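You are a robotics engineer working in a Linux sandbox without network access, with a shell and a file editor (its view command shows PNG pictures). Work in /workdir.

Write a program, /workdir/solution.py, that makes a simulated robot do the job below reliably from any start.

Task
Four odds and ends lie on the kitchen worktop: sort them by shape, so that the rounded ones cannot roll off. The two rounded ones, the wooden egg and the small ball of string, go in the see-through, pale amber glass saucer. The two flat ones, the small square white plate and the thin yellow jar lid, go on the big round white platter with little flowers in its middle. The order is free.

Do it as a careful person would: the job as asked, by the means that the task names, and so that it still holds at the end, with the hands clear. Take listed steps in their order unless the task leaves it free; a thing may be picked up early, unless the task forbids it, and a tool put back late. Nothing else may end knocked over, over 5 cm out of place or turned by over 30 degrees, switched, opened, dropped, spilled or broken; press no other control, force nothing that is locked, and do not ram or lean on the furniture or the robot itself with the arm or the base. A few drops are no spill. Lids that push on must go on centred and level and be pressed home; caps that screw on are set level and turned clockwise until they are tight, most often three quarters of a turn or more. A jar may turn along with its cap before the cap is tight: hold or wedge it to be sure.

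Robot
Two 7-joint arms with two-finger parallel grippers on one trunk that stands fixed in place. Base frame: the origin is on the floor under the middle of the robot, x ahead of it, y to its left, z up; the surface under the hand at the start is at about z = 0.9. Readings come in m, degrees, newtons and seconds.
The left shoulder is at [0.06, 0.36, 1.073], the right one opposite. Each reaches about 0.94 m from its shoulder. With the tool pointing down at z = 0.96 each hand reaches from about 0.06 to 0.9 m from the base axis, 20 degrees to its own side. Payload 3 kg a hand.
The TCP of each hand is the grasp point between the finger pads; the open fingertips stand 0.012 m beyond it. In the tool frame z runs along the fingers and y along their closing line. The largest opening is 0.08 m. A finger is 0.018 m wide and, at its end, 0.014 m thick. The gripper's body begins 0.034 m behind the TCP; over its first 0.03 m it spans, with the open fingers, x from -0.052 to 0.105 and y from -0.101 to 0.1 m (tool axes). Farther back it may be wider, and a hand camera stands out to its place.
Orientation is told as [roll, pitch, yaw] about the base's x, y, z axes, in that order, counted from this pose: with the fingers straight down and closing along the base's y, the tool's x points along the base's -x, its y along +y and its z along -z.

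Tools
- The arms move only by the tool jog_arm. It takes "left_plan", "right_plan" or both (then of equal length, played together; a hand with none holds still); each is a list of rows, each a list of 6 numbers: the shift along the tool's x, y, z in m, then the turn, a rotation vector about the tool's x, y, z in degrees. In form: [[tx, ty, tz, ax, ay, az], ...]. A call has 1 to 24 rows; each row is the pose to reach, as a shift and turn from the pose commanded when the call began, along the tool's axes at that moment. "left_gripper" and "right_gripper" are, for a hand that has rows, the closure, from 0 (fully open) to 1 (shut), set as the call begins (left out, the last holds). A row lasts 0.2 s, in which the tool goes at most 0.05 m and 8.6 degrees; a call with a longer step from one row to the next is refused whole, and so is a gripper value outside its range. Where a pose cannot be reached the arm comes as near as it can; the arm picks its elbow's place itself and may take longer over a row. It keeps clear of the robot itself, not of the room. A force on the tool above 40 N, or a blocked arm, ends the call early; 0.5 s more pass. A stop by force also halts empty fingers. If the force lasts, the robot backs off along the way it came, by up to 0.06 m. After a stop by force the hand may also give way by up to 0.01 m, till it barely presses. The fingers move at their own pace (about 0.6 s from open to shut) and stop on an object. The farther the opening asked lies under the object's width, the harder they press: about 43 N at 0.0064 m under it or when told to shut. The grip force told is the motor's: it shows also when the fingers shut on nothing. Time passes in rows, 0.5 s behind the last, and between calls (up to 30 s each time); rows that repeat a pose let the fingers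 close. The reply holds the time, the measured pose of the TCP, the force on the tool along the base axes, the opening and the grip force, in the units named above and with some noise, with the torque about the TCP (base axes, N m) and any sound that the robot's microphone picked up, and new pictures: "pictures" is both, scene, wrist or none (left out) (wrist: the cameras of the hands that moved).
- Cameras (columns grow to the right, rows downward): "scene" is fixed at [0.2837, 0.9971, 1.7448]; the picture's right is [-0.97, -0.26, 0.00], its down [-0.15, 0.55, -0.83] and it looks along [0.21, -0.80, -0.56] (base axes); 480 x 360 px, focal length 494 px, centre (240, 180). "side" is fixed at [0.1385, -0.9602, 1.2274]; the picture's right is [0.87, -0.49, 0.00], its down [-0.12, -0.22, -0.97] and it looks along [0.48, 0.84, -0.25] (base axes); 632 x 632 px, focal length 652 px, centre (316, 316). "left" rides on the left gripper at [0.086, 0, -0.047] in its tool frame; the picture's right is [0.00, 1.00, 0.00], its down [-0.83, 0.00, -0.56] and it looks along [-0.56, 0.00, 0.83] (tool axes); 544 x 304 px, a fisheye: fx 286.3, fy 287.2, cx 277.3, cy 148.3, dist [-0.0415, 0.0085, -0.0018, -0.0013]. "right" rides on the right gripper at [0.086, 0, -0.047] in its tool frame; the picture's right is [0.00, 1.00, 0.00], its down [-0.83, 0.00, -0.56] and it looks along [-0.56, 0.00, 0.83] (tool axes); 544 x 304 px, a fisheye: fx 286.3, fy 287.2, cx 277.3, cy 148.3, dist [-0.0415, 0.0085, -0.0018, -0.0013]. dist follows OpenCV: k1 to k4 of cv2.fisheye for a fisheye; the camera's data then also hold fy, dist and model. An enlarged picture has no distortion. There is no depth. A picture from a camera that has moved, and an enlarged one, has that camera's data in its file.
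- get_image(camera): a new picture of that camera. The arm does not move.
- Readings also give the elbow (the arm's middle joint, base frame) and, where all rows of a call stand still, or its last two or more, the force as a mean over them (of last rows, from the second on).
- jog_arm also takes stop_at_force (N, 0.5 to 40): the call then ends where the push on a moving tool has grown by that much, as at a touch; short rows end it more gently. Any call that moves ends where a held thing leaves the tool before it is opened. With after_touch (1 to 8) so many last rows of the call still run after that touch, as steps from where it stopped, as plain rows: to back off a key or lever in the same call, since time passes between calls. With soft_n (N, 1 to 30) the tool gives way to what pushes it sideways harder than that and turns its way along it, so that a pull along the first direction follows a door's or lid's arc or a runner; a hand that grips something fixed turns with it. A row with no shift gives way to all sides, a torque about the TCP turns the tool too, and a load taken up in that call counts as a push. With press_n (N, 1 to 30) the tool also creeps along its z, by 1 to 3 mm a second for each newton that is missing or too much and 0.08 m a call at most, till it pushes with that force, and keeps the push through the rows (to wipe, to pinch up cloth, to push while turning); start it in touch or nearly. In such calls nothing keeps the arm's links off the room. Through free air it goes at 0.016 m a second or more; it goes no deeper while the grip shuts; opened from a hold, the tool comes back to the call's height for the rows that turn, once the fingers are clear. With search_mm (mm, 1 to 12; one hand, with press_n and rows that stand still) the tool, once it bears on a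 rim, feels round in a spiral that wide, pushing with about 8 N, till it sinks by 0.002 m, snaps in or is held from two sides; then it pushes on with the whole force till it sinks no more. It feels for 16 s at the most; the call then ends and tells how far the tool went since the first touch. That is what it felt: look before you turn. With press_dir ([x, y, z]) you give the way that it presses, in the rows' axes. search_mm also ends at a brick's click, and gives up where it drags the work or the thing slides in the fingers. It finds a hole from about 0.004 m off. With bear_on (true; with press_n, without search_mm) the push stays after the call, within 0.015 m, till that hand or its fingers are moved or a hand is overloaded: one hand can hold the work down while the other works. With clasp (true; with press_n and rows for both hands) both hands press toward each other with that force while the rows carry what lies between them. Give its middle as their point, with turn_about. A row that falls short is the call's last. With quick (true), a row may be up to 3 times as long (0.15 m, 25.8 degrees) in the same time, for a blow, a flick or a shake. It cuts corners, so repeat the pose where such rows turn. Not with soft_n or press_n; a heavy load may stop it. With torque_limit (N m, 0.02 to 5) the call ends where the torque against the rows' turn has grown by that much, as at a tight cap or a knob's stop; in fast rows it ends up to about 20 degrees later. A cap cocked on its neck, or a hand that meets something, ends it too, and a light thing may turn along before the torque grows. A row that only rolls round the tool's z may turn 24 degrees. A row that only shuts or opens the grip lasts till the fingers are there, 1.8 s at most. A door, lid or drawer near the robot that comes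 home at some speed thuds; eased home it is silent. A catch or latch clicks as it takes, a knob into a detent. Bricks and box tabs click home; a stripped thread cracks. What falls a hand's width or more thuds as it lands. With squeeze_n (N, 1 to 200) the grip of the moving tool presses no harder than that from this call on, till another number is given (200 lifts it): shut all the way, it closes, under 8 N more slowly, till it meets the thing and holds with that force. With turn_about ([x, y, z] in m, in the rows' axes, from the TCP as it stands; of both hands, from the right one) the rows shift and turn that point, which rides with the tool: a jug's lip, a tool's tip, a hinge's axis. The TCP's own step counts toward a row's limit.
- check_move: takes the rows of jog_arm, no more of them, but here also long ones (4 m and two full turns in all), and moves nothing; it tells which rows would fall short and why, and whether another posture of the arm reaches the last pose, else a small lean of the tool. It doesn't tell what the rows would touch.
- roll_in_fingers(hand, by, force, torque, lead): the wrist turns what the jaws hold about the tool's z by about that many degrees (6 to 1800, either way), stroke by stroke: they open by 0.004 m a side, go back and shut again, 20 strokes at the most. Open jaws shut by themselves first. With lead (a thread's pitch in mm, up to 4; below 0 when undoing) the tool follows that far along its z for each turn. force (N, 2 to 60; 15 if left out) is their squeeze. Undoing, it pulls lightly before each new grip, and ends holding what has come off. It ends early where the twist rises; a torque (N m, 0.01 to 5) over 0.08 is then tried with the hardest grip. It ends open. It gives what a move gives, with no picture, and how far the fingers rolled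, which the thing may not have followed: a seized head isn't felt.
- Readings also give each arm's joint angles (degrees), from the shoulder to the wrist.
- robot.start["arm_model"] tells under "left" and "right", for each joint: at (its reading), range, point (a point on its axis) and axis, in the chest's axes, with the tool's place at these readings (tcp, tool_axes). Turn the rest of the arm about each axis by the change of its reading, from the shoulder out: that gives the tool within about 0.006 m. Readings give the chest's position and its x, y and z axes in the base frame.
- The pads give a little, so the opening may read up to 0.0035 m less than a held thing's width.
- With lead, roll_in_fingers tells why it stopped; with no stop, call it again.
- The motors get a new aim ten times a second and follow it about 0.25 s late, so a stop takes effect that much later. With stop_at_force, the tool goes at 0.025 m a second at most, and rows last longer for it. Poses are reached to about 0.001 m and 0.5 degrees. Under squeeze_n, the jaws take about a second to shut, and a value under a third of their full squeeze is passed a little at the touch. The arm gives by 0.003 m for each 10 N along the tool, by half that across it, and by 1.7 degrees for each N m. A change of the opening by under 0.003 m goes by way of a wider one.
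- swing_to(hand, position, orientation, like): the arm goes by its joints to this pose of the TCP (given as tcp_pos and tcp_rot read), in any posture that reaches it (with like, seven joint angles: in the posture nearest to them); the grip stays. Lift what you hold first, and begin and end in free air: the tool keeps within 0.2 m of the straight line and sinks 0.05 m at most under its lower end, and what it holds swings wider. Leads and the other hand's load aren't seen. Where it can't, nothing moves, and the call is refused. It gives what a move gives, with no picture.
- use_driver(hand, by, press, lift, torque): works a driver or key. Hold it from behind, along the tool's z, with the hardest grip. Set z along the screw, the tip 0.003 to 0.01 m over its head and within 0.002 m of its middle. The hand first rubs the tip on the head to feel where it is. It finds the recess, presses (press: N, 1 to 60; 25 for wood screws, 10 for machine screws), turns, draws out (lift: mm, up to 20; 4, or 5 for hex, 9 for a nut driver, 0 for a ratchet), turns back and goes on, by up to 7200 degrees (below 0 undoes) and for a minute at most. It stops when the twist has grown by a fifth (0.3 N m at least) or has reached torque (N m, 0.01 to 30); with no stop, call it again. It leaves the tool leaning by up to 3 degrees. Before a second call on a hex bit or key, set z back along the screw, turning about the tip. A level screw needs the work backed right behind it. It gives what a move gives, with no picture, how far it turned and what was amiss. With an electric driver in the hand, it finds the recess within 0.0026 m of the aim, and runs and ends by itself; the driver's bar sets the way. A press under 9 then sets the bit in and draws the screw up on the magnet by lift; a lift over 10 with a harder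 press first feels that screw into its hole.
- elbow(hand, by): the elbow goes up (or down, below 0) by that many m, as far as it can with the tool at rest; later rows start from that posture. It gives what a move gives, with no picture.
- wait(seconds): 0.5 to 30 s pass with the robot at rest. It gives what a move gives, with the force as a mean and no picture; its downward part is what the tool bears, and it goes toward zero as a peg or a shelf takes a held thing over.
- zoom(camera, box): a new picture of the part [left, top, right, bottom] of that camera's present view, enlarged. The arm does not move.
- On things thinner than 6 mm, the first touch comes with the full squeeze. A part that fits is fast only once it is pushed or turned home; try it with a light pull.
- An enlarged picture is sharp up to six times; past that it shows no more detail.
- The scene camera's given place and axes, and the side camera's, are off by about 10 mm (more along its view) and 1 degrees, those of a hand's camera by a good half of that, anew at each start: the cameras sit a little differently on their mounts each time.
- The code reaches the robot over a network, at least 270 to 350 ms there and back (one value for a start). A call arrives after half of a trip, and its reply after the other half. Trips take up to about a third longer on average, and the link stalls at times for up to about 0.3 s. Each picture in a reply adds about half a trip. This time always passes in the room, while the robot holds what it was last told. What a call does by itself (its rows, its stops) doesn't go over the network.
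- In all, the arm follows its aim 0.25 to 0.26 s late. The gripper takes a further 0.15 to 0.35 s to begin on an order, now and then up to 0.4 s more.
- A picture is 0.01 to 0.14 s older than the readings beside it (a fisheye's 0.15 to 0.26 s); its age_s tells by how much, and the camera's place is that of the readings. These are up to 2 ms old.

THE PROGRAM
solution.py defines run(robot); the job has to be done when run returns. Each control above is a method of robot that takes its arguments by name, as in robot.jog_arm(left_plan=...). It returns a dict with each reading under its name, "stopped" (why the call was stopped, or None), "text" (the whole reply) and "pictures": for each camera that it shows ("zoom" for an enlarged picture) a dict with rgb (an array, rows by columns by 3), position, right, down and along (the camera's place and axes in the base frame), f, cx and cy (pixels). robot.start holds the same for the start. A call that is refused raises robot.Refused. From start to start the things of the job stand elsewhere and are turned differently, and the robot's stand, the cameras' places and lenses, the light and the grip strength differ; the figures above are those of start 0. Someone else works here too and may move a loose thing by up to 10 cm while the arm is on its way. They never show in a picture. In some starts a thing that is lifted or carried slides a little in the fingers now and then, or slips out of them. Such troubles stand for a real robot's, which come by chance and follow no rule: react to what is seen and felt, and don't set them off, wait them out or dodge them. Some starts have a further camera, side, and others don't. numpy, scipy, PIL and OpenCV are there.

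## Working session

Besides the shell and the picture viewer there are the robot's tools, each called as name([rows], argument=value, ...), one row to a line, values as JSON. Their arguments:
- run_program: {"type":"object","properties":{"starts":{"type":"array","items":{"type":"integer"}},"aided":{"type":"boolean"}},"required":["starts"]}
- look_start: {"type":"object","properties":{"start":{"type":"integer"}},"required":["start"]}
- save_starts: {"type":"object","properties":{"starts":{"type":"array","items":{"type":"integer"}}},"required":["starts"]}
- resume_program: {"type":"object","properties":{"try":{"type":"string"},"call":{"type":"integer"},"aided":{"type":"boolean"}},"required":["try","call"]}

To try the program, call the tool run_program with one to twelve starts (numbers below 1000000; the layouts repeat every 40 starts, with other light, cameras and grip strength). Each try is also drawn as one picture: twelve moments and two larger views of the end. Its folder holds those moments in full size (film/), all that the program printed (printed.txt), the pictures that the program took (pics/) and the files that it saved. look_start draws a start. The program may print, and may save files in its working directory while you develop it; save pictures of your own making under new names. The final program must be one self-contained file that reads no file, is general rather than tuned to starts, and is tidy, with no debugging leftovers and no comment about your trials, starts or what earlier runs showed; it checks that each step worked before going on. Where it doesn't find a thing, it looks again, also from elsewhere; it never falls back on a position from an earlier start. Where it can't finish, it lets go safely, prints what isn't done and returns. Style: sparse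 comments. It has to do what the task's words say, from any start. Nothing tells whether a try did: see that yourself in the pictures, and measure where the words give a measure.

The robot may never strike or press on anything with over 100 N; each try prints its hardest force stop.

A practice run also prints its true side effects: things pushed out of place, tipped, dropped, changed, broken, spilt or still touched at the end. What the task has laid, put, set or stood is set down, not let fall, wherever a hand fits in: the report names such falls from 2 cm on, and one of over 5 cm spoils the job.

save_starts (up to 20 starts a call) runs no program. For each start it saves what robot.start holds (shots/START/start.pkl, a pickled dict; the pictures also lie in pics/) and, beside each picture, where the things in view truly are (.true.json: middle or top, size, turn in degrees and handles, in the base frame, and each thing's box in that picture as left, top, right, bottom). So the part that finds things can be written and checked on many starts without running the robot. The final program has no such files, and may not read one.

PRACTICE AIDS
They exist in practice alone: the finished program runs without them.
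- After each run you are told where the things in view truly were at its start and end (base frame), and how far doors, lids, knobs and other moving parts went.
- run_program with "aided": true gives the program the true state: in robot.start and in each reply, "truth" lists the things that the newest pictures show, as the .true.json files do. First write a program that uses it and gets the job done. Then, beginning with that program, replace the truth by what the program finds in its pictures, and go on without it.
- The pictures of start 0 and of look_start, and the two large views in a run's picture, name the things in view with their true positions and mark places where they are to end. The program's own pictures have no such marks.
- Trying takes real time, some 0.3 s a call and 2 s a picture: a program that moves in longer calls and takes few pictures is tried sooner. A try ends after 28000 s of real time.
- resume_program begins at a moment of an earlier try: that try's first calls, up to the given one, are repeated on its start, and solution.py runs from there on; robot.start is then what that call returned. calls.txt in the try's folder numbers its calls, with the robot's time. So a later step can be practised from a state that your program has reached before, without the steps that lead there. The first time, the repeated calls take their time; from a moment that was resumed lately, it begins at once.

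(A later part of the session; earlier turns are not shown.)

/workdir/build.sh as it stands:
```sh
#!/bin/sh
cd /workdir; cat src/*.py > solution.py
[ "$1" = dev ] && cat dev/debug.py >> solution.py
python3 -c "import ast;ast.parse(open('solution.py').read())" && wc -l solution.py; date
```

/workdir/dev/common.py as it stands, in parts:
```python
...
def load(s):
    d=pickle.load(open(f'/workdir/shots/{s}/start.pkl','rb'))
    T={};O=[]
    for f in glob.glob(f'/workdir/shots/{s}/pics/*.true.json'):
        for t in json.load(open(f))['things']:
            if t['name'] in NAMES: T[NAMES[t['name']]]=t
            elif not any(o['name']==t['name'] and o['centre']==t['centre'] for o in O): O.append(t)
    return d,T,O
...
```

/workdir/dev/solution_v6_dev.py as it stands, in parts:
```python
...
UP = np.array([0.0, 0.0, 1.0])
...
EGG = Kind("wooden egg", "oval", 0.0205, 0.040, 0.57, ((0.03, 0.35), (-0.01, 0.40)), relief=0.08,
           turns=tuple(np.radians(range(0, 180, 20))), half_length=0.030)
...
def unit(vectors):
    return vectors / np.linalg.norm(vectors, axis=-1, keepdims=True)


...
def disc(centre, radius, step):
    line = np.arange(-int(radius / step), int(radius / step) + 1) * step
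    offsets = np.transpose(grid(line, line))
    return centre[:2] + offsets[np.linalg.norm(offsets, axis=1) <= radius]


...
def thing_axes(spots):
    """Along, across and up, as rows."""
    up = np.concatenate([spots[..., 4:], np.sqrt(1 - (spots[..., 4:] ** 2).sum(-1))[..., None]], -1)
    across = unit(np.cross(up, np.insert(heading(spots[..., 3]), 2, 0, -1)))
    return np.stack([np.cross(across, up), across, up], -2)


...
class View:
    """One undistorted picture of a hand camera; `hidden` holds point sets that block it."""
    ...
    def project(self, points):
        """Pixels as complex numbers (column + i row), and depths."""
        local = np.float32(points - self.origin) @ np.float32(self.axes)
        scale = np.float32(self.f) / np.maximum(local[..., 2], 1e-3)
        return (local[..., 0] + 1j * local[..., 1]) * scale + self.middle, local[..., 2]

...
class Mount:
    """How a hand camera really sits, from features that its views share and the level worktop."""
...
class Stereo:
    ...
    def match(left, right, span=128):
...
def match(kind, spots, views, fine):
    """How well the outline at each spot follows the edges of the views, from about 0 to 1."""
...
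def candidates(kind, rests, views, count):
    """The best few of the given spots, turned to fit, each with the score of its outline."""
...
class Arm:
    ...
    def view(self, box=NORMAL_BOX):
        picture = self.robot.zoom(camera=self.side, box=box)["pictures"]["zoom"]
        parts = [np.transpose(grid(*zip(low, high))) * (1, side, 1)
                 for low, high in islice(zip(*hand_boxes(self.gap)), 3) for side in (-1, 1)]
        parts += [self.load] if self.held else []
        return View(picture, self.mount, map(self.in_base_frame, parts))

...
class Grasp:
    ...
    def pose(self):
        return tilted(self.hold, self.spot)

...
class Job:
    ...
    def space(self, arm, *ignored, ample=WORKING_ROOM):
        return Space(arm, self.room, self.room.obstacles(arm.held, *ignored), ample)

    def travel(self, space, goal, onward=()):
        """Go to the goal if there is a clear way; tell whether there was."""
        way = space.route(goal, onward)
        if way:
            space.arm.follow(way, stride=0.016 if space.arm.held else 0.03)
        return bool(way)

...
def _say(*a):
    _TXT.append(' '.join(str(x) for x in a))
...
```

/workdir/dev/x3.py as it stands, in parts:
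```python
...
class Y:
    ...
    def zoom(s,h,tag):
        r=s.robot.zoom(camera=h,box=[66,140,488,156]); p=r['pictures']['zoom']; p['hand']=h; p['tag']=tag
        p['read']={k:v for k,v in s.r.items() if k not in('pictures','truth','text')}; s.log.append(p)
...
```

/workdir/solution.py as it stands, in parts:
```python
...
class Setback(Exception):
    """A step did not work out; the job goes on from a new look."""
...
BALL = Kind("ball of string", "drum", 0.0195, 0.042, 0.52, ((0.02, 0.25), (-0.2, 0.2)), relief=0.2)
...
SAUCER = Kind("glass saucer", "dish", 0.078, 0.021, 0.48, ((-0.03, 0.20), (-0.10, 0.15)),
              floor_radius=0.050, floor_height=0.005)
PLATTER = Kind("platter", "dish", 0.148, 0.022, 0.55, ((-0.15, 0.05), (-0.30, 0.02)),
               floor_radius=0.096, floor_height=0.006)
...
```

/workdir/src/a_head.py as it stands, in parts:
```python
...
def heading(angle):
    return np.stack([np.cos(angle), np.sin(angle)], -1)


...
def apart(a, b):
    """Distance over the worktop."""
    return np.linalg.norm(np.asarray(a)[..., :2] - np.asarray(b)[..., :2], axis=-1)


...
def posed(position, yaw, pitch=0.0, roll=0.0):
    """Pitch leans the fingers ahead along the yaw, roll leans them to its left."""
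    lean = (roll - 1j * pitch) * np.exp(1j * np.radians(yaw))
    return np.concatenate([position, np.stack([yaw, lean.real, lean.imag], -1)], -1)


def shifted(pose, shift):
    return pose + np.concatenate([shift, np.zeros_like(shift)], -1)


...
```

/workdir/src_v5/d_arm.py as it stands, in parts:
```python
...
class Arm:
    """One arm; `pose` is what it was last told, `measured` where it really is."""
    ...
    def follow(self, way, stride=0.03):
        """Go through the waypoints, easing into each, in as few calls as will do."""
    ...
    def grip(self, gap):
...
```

```bash
cd /workdir; cp dev/solution_v6_dev.py solution.py; cat > dev/exp/unwrap.py <<'E'
import sys,pickle
exec(open('src/a_head.py').read()+open('src/b_see.py').read())
from scipy.optimize import minimize
def fit(view,centre):
    rests=np.array([[*(centre[:2]+d),centre[2]-0.02,0,0,0] for d in disc(np.zeros(2),0.012,0.002)])
    spot,score=candidates(EGG,rests,[view],1)[0]
    f=lambda p:-match(EGG,(spot+np.r_[p[:3]*1e-3,p[3]*0.03,0,0])[None],[view],True)[0]
    best=min((minimize(f,np.r_[unit(view.origin-centre)*k,0],method='Nelder-Mead',options=dict(initial_simplex=np.r_[np.zeros((1,4)),0.6*np.eye(4)]+np.r_[unit(view.origin-centre)*k,0],xatol=.02,fatol=1e-3)) for k in (-6,-3,0,3,6)),key=lambda r:r.fun)
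    return spot+np.r_[best.x[:3]*1e-3,best.x[3]*.03,0,0],-best.fun
def unwrap(view,spot,N=720,M=240):
    a,ph=np.meshgrid(np.linspace(-0.8,0.8,M),np.arange(N)*2*np.pi/N-np.pi,indexing='ij')
    rr=np.sqrt(1-a*a); S=np.array([.030,.0205,.020])
    u=np.stack([a,rr*np.sin(ph),rr*np.cos(ph)],-1); ax=thing_axes(spot)
    P=spot[:3]+((u+UP)*S)@ax; n=unit((u/S)@ax)
    facing=(n*unit(view.origin-P)).sum(-1)
    px,_=view.project(P)
    g=np.log(np.float32(view.rgb)+10)
    im=cv2.remap(cv2.GaussianBlur(g,(0,0),0.8),np.float32(px.real),np.float32(px.imag),cv2.INTER_LINEAR,borderMode=cv2.BORDER_REPLICATE)
    ok=(facing>0.35)&(px.real>2)&(px.real<541)&(px.imag>2)&(px.imag<541)
    return im,ok
def band(im,ok,s1=1.2,s2=3.0):
    g=im.mean(2)
    d=cv2.GaussianBlur(g,(0,0),s1)-cv2.GaussianBlur(g,(0,0),s2)
    d=d-cv2.GaussianBlur(d,(0,0),s2*1.3)
    e=np.sqrt(cv2.GaussianBlur(d*d,(0,0),6))
    m=np.median(e[ok])
    return d/(e*e/m+m)*ok
if __name__=='__main__':
    out=[];D=[]
    for run,c,turn in (('017_start45',np.array([0.73,-0.213,0.92]),None),('015_start41',np.array([0.45,0.336,0.92]),None)):
        Z=pickle.load(open(f'runs/{run}/z.pkl','rb'))
        if run.startswith('015'): Z=Z[0::2]
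        t0=None
        for z in Z:
            v=View(z,Mount(),[]); spot,sc=fit(v,c)
            t0=spot[3] if t0 is None else t0
            spot[3]=(spot[3]-t0+np.pi/2)%np.pi-np.pi/2+t0
            im,ok=unwrap(v,spot); d=band(im,ok); D.append((d,ok))
            print(run,np.round(spot[:4],4),round(sc,2))
            out.append(np.uint8(np.clip(128+120*d,0,255))[:,120:600])
    pickle.dump(D,open('dev/cache/unw.pkl','wb'))
    out.append(out[0]*0)
    cv2.imwrite('view/unw.png',np.vstack([np.hstack(out[i:i+3]) for i in range(0,12,3)]))
E
python3 dev/exp/unwrap.py
```

```text
017_start45 [ 0.7298 -0.2098  0.8961  2.7141] 0.63
017_start45 [ 0.7327 -0.2093  0.8973  2.8804] 0.63
017_start45 [ 0.7263 -0.2123  0.8965  2.989 ] 0.6
017_start45 [ 0.7295 -0.2107  0.897   2.9038] 0.65
017_start45 [ 0.7308 -0.2076  0.9015  2.6157] 0.59
017_start45 [ 0.7335 -0.2121  0.8988  2.5397] 0.78
015_start41 [0.4509 0.3398 0.9006 0.864 ] 0.81
015_start41 [0.451  0.3404 0.901  0.8751] 0.86
015_start41 [0.4506 0.3405 0.9014 0.8749] 0.82
015_start41 [0.4458 0.3369 0.8998 0.8064] 0.72
015_start41 [0.4543 0.3346 0.9008 0.8344] 0.82
```

View /workdir/view/unw.png

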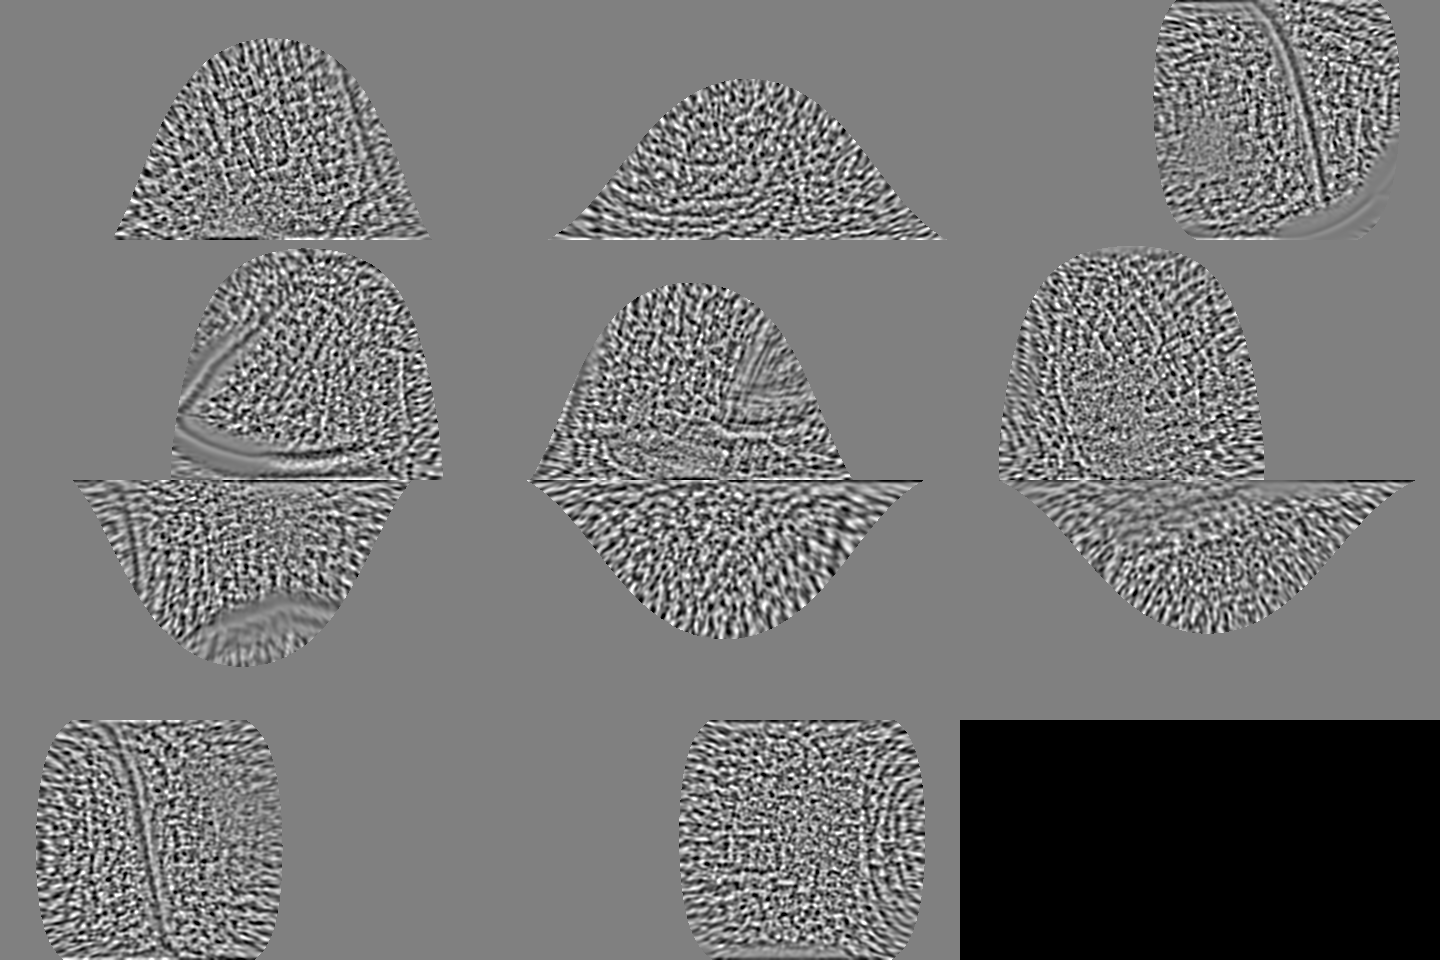

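```bash
cd /workdir; cat > dev/exp/corr.py <<'E'
import pickle,numpy as np,cv2,itertools
D=pickle.load(open('dev/cache/unw.pkl','rb'))
def cc(a,b):
    (A,ma),(B,mb)=a,b
    P=lambda x:np.fft.rfft2(np.pad(np.float32(x),((0,60),(0,0))))
    sh=(A.shape[0]+60,A.shape[1])
    n=np.fft.irfft2(P(ma)*P(mb).conj(),sh); c=np.fft.irfft2(P(A)*P(B).conj(),sh)
    z=c/np.sqrt(np.maximum(n,3000)); z=np.r_[z[-30:],z[:31]]; n=np.r_[n[-30:],n[:31]]
    z/=z[n>3000].std(); i,j=np.unravel_index(z.argmax(),z.shape)
    return f"z{z.max():.1f} dx{i-30} roll{((j+360)%720-360)/2:.0f}"
for g in (range(6),range(6,11)):
    for i,j in itertools.combinations(g,2): print(i,j,cc(D[i],D[j]))
E
python3 dev/exp/corr.py | column -c 150
```

```text
bash: column: command not found
Exception ignored on flushing sys.stdout:
BrokenPipeError: [Errno 32] Broken pipe
```

```bash
cd /workdir; python3 dev/exp/corr.py | paste - - - -
```

```text
0 1 z3.7 dx20 roll74	0 2 z3.8 dx17 roll-90	0 3 z4.1 dx7 roll-64	0 4 z4.3 dx-22 roll8
0 5 z4.6 dx-11 roll-65	1 2 z3.4 dx29 roll40	1 3 z4.9 dx5 roll-0	1 4 z4.2 dx-20 roll-51
1 5 z4.5 dx-22 roll5	2 3 z4.8 dx16 roll10	2 4 z3.4 dx-21 roll68	2 5 z4.1 dx-3 roll48
3 4 z4.0 dx0 roll142	3 5 z3.6 dx4 roll108	4 5 z4.5 dx-1 roll-0	6 7 z4.0 dx-19 roll6
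6 8 z4.3 dx0 roll-64	6 9 z4.6 dx-9 roll148	6 10 z4.2 dx-24 roll77	7 8 z4.0 dx0 roll0
7 9 z4.1 dx-26 roll76	7 10 z4.1 dx0 roll36	8 9 z4.6 dx3 roll86	8 10 z3.7 dx15 roll-110
9 10 z4.1 dx5 roll172			
```

```bash
cd /workdir; cat > dev/exp/dropball.py <<'E'

def run(robot):
    import pickle
    arm = Arm(robot, "right"); home = arm.pose.copy()
    T = {}
    def see(r):
        for t in r.get("truth") or []: T[t["name"]] = t
    see(robot.start)
    def truth():
        see(robot.get_image(camera="scene"))
        return T[NAME]
    truth()
    for height, r in CONFIGS:
        t = T[NAME]; c = np.array(t["centre"])
        if c[2] < 0.88 or apart(c, arm.shoulder) > 0.83: print("lost", c); return
        yaw = 0
        arm.follow([posed(np.r_[arm.pose[:2], 1.05], yaw), posed(c + [0, 0, 0.1], yaw)])
        arm.grip(0.06)
        arm.follow([posed(c + [0, 0, 0.002], yaw)], stride=0.015)
        arm.grip(0); gap = arm.gap
        s = np.array(T["amber glass saucer"]["centre"])
        z = 0.9 + height + 0.023; u = heading(np.radians(DIRECTION))
        try:
            arm.follow([posed(np.r_[c[:2], z], yaw), posed(np.r_[s[:2] + r * u, z], 0)], stride=0.02)
        except Setback as e:
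            print("slip"); robot.wait(seconds=2); truth(); continue
        at = arm.pose[:2].copy()
        arm.reading = robot.jog_arm(right_plan=[[0] * 6] * 14, right_gripper=0.0, pictures="none")
        arm.follow([shifted(arm.pose, np.array([0, 0, 0.06]))])
        before = t["tilt"]; t = truth()
        d = np.array(t["centre"][:2]) - at
        print(f"h{height*1000:.0f} r{r*1000:.0f} g{gap*1000:.0f} tilt {before}>{t['tilt']} out {d@u*1000:.0f} side {np.cross(u,d)*1000:.0f} z {t['centre'][2]}")
        if t["tilt"] > 40: break
    c = np.array(T[NAME]["centre"]); out = []
    for yaw in (-60, 0, 60):
        arm.follow([posed(c + [0, 0, 0.1], yaw)])
        out.append(robot.zoom(camera="right", box=[200, 130, 360, 290])["pictures"]["zoom"])
    pickle.dump(out, open("z.pkl", "wb"))
    arm.follow([posed(np.r_[arm.pose[:2], 1.1], 0), home])
NAME = "small ball of kitchen string"; DIRECTION = -60
CONFIGS = [(0.046, r) for r in (0.04, 0.05, 0.06, 0.095, 0.07, 0.078, 0.086)]
E
cat src/a_head.py src/b_see.py src/c_room.py src/d_arm.py dev/exp/dropball.py > solution.py
```

```text
(no output)
```

run_program(starts=[17], aided=true)

```text
start 17: the program crashed; ended at 27 s after 10 calls; force stops 0; side effects: conch tipped; conch was pushed out of place; picture: runs/019_start17/film.png
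truly, at the start (base frame, m): darning egg middle [0.73, -0.25, 0.92], turned -180.0 degrees; amber glass saucer middle [0.636, 0.023, 0.911], turned -84.0 degrees; small ball of kitchen string middle [0.831, -0.194, 0.921], turned 47.0 degrees; pulp tray middle [0.6, -0.26, 0.905], turned -180.0 degrees; floral cake platter middle [0.703, -0.478, 0.911], turned -180.0 degrees; spare jar lid middle [0.722, 0.24, 0.905], turned 170.0 degrees; cheese cube middle [0.66, 0.39, 0.919], turned 162.0 degrees; cheese cube middle [0.71, 0.39, 0.919], turned -171.0 degrees; murex shell middle [0.858, -0.034, 0.963], turned -118.0 degrees; small cheese board middle [0.71, 0.39, 0.904], turned -90.0 degrees; cheese cube middle [0.76, 0.39, 0.919], turned 171.0 degrees; cheese grater crank middle [0.737, 0.505, 1.042], turned to -0.1 degrees (shut 0.0, open 360.0); wicker table mat middle [0.87, -0.015, 0.904], turned -180.0 degrees; washing machine spin dial middle [0.539, 0.164, 0.774], turned to -0.0 degrees (shut 0.0, open 90.0); washing machine temperature dial middle [0.539, 0.089, 0.774], turned to -0.0 degrees (shut 0.0, open 210.0); upturned steel saucepan middle [0.52, -0.713, 0.962], turned 156.0 degrees
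truly, at the end (base frame, m): darning egg middle [0.73, -0.25, 0.92], turned -180.0 degrees; amber glass saucer middle [0.636, 0.023, 0.911], turned -84.0 degrees; small ball of kitchen string middle [0.651, 0.026, 0.925], turned 8.0 degrees; pulp tray middle [0.6, -0.26, 0.905], turned -180.0 degrees; floral cake platter middle [0.703, -0.478, 0.911], turned -180.0 degrees; spare jar lid middle [0.722, 0.24, 0.905], turned 170.0 degrees; murex shell middle [0.877, -0.041, 0.959], turned -158.0 degrees; wicker table mat middle [0.869, -0.016, 0.904], turned 180.0 degrees; washing machine programme dial middle [0.539, -0.006, 0.772], turned to -0.0 degrees (shut 0.0, open 210.0); washing machine temperature dial middle [0.539, 0.089, 0.774], turned to -0.0 degrees (shut 0.0, open 210.0); washing machine spin dial middle [0.539, 0.164, 0.774], turned to -0.0 degrees (shut 0.0, open 90.0); dishwasher start button middle [0.544, -0.144, 0.755], slid to -0.0 (shut 0.0, open 0.004); dishwasher load dial middle [0.539, -0.199, 0.768], turned to 0.0 degrees (shut 0.0, open 90.0); washing machine start button middle [0.544, 0.244, 0.772], slid to -0.0 (shut 0.0, open 0.004); cheese cube middle [0.66, 0.39, 0.919], turned 162.0 degrees; cheese cube middle [0.71, 0.39, 0.919], turned -171.0 degrees
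truly, parts that move: cheese grater crank turns from 0 (shut) to 360 (open) degrees: -0.1 at the start, -0.1 to -0.1 on the way, -0.1 at the end; washing machine spin dial turns from 0 (shut) to 90 (open) degrees: -0 at the start, -0 to -0 on the way, -0 at the end; washing machine temperature dial turns from 0 (shut) to 210 (open) degrees: -0 at the start, -0 to -0 on the way, -0 at the end; washing machine programme dial turns from 0 (shut) to 210 (open) degrees: -0 at the start, -0 to -0 on the way, -0 at the end; dishwasher start button slides from 0 (shut) to 4 (open) mm: -0 at the start, -0 to -0 on the way, -0 at the end; dishwasher load dial turns from 0 (shut) to 90 (open) degrees: 0 at the start, 0 to 0 on the way, 0 at the end; washing machine start button slides from 0 (shut) to 4 (open) mm: -0 at the start, -0 to -0 on the way, -0 at the end
h46 r40 g39 tilt 0>92 out -35 side 14 z 0.925
Traceback (most recent call last):
  File "solution.py", line 927, in run
    arm.follow([posed(c + [0, 0, 0.1], yaw)])
    ~~~~~~~~~~^^^^^^^^^^^^^^^^^^^^^^^^^^^^^^^
  File "solution.py", line 856, in follow
    self.jog(np.array(batch + batch[-1:])[:24])
    ~~~~~~~~^^^^^^^^^^^^^^^^^^^^^^^^^^^^^^^^^^^
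  File "solution.py", line 842, in jog
    raise Setback(f"the {self.side} arm did not get through: {stopped or 'it fell short'}")
<run_path>.Setback: the right arm did not get through: it fell short
```

```bash
cd /workdir; cat runs/019_start17/calls.txt; cat src/a_head.py src/b_see.py src/c_room.py src/d_arm.py > solution.py; cat >> solution.py <<'E'

def run(robot):
    import pickle
    arm = Arm.__new__(Arm)
    arm.robot, arm.side, arm.reading = robot, "right", robot.start
    arm.pose = arm.measured; arm.held = arm.load = None
    c = np.array([0.651, 0.026, 0.925]); out = []
    for yaw in (0, 40, 80, 120, 160, 200):
        arm.follow([posed(c + [0, 0, 0.1], yaw)])
        out.append(robot.zoom(camera="right", box=[217, 55, 337, 175])["pictures"]["zoom"])
    pickle.dump(out, open("z.pkl", "wb"))
E
```

```text
1 0.3 s get_image
2 6.0 s jog_arm
3 8.1 s jog_arm
4 10.8 s jog_arm
5 13.3 s jog_arm
6 18.0 s jog_arm
7 22.1 s jog_arm
8 23.9 s jog_arm
9 24.3 s get_image
10 27.2 s jog_arm
```

resume_program(try="019_start17", call=9)

```text
start 17: the program crashed; ended at 25 s after 1 calls; force stops 0; side effects: conch tipped; conch was pushed out of place; picture: runs/020_start17/film.png
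truly, at the start (base frame, m): darning egg middle [0.73, -0.25, 0.92], turned -180.0 degrees; amber glass saucer middle [0.636, 0.023, 0.911], turned -84.0 degrees; small ball of kitchen string middle [0.831, -0.194, 0.921], turned 47.0 degrees; pulp tray middle [0.6, -0.26, 0.905], turned -180.0 degrees; floral cake platter middle [0.703, -0.478, 0.911], turned -180.0 degrees; spare jar lid middle [0.722, 0.24, 0.905], turned 170.0 degrees; cheese cube middle [0.66, 0.39, 0.919], turned 162.0 degrees; cheese cube middle [0.71, 0.39, 0.919], turned -171.0 degrees; murex shell middle [0.858, -0.034, 0.963], turned -118.0 degrees; small cheese board middle [0.71, 0.39, 0.904], turned -90.0 degrees; cheese cube middle [0.76, 0.39, 0.919], turned 171.0 degrees; cheese grater crank middle [0.737, 0.505, 1.042], turned to -0.1 degrees (shut 0.0, open 360.0); wicker table mat middle [0.87, -0.015, 0.904], turned -180.0 degrees; washing machine spin dial middle [0.539, 0.164, 0.774], turned to -0.0 degrees (shut 0.0, open 90.0); washing machine temperature dial middle [0.539, 0.089, 0.774], turned to -0.0 degrees (shut 0.0, open 210.0); upturned steel saucepan middle [0.52, -0.713, 0.962], turned 156.0 degrees
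truly, at the end (base frame, m): darning egg middle [0.73, -0.25, 0.92], turned -180.0 degrees; amber glass saucer middle [0.636, 0.023, 0.911], turned -84.0 degrees; small ball of kitchen string middle [0.656, -0.011, 0.926], turned 46.0 degrees; pulp tray middle [0.6, -0.26, 0.905], turned -180.0 degrees; floral cake platter middle [0.703, -0.478, 0.911], turned -180.0 degrees; spare jar lid middle [0.722, 0.24, 0.905], turned 170.0 degrees; murex shell middle [0.877, -0.041, 0.959], turned -156.0 degrees; wicker table mat middle [0.869, -0.016, 0.904], turned 180.0 degrees; washing machine programme dial middle [0.539, -0.006, 0.772], turned to -0.0 degrees (shut 0.0, open 210.0); washing machine temperature dial middle [0.539, 0.089, 0.774], turned to -0.0 degrees (shut 0.0, open 210.0); washing machine spin dial middle [0.539, 0.164, 0.774], turned to -0.0 degrees (shut 0.0, open 90.0); dishwasher start button middle [0.544, -0.144, 0.755], slid to -0.0 (shut 0.0, open 0.004); dishwasher load dial middle [0.539, -0.199, 0.768], turned to 0.0 degrees (shut 0.0, open 90.0); washing machine start button middle [0.544, 0.244, 0.772], slid to -0.0 (shut 0.0, open 0.004); cheese cube middle [0.66, 0.39, 0.919], turned 162.0 degrees; cheese cube middle [0.71, 0.39, 0.919], turned -171.0 degrees
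truly, parts that move: cheese grater crank turns from 0 (shut) to 360 (open) degrees: -0.1 at the start, -0.1 to -0.1 on the way, -0.1 at the end; washing machine spin dial turns from 0 (shut) to 90 (open) degrees: -0 at the start, -0 to -0 on the way, -0 at the end; washing machine temperature dial turns from 0 (shut) to 210 (open) degrees: -0 at the start, -0 to -0 on the way, -0 at the end; washing machine programme dial turns from 0 (shut) to 210 (open) degrees: -0 at the start, -0 to -0 on the way, -0 at the end; dishwasher start button slides from 0 (shut) to 4 (open) mm: -0 at the start, -0 to -0 on the way, -0 at the end; dishwasher load dial turns from 0 (shut) to 90 (open) degrees: 0 at the start, 0 to 0 on the way, 0 at the end; washing machine start button slides from 0 (shut) to 4 (open) mm: -0 at the start, -0 to -0 on the way, -0 at the end
Traceback (most recent call last):
  File "solution.py", line 900, in run
    arm.follow([posed(c + [0, 0, 0.1], yaw)])
    ~~~~~~~~~~^^^^^^^^^^^^^^^^^^^^^^^^^^^^^^^
  File "solution.py", line 856, in follow
    self.jog(np.array(batch + batch[-1:])[:24])
    ~~~~~~~~^^^^^^^^^^^^^^^^^^^^^^^^^^^^^^^^^^^
  File "solution.py", line 842, in jog
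    raise Setback(f"the {self.side} arm did not get through: {stopped or 'it fell short'}")
<run_path>.Setback: the right arm did not get through: it fell short
```

```bash
cd /workdir; cp dev/solution_v6_dev.py solution.py; cat > dev/crop.py <<'E'
import pickle,sys,cv2,numpy as np
def crops(run,name,ids=None,half=0.04,size=260,maxd=0.25):
    L=pickle.load(open(f'/workdir/runs/{run}/log.pkl','rb')); out=[]
    for i,v in enumerate(L['views']):
        t=v['truth'].get(name)
        if not t or (ids and i not in ids): continue
        ax=v['axes']@v['turn']; o=v['origin']+v['axes']@v['shift']; l=(np.array(t['centre'])-o)@ax
        if l[2]<0.03 or np.linalg.norm(l)>maxd: continue
        p=complex(*l[:2])/l[2]*v['f']+v['middle']; h=half/l[2]*v['f']
        if not(30<p.real<514 and 30<p.imag<514): continue
        im=cv2.imdecode(v['png'],1)[...,::-1]
        M=np.float32([[size/2/h,0,size/2-p.real*size/2/h],[0,size/2/h,size/2-p.imag*size/2/h]])
        c=cv2.warpAffine(im,M,(size,size),flags=cv2.INTER_CUBIC)
        cv2.putText(c,f"{run[4:]} v{i} t{t['tilt']}",(2,14),0,.45,(0,0,255),1); out.append(c)
    return out
def sheet(ims,f,n=5):
    ims=list(ims)
    while len(ims)%n: ims.append(ims[0]*0)
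    cv2.imwrite(f,np.vstack([np.hstack(ims[i:i+n]) for i in range(0,len(ims),n)]))
E
cd dev; python3 - <<'E'
from crop import *
N='small ball of kitchen string'
sheet(sum((crops(r,N,maxd=0.17)[:3] for r in ('014_start41','014_start72','014_start90','014_start51')),[])[:10],'../view/ball.png')
E
```

```text
(no output)
```

View /workdir/view/ball.png

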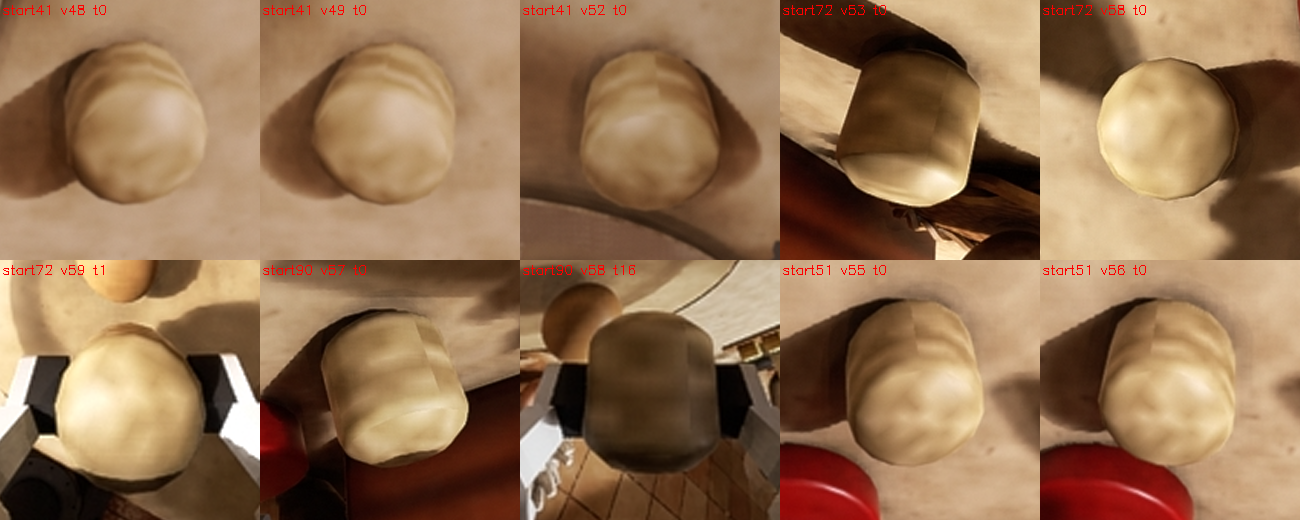

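```bash
cd /workdir; cat > dev/hook_drop.py <<'E'

# ---- practice only: let the ball fall over the saucer's rim once
GOALS = {BALL: SAUCER}
_hover0 = Job.hover; _dropped = []
def _hover(self, space, options):
    arm = space.arm
    if not _dropped and arm.held is BALL:
        options = list(islice(options, 12)); pose = options[0][0]
        r = 0.055 + 0.035 * (sum(_SPY[0].start["left_tcp_pos"]) * 137 % 1); _dropped.append(r)
        c = self.room.spots[SAUCER]
        goal = np.r_[c[:2] + r * unit(arm.pose[:2] - c[:2]), arm.pose[2], pose[3:]]
        if self.travel(space, goal):
            _say('DROP', r)
            arm.reading = arm.robot.jog_arm(**{arm.side + "_plan": [[0] * 6] * 8, arm.side + "_gripper": 0.1})
            arm.follow([shifted(arm.pose, 0.03 * UP)])
            raise Setback("dropped for practice")
    return _hover0(self, space, options)
Job.hover = _hover
_next0 = Job.next_up
def _next(self):
    k = _next0(self)
    return None if k is PLATTER else k
Job.next_up = _next
E
./build.sh dev; cat dev/hook_drop.py >> solution.py
```

```text
1486 solution.py
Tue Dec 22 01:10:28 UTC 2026
```

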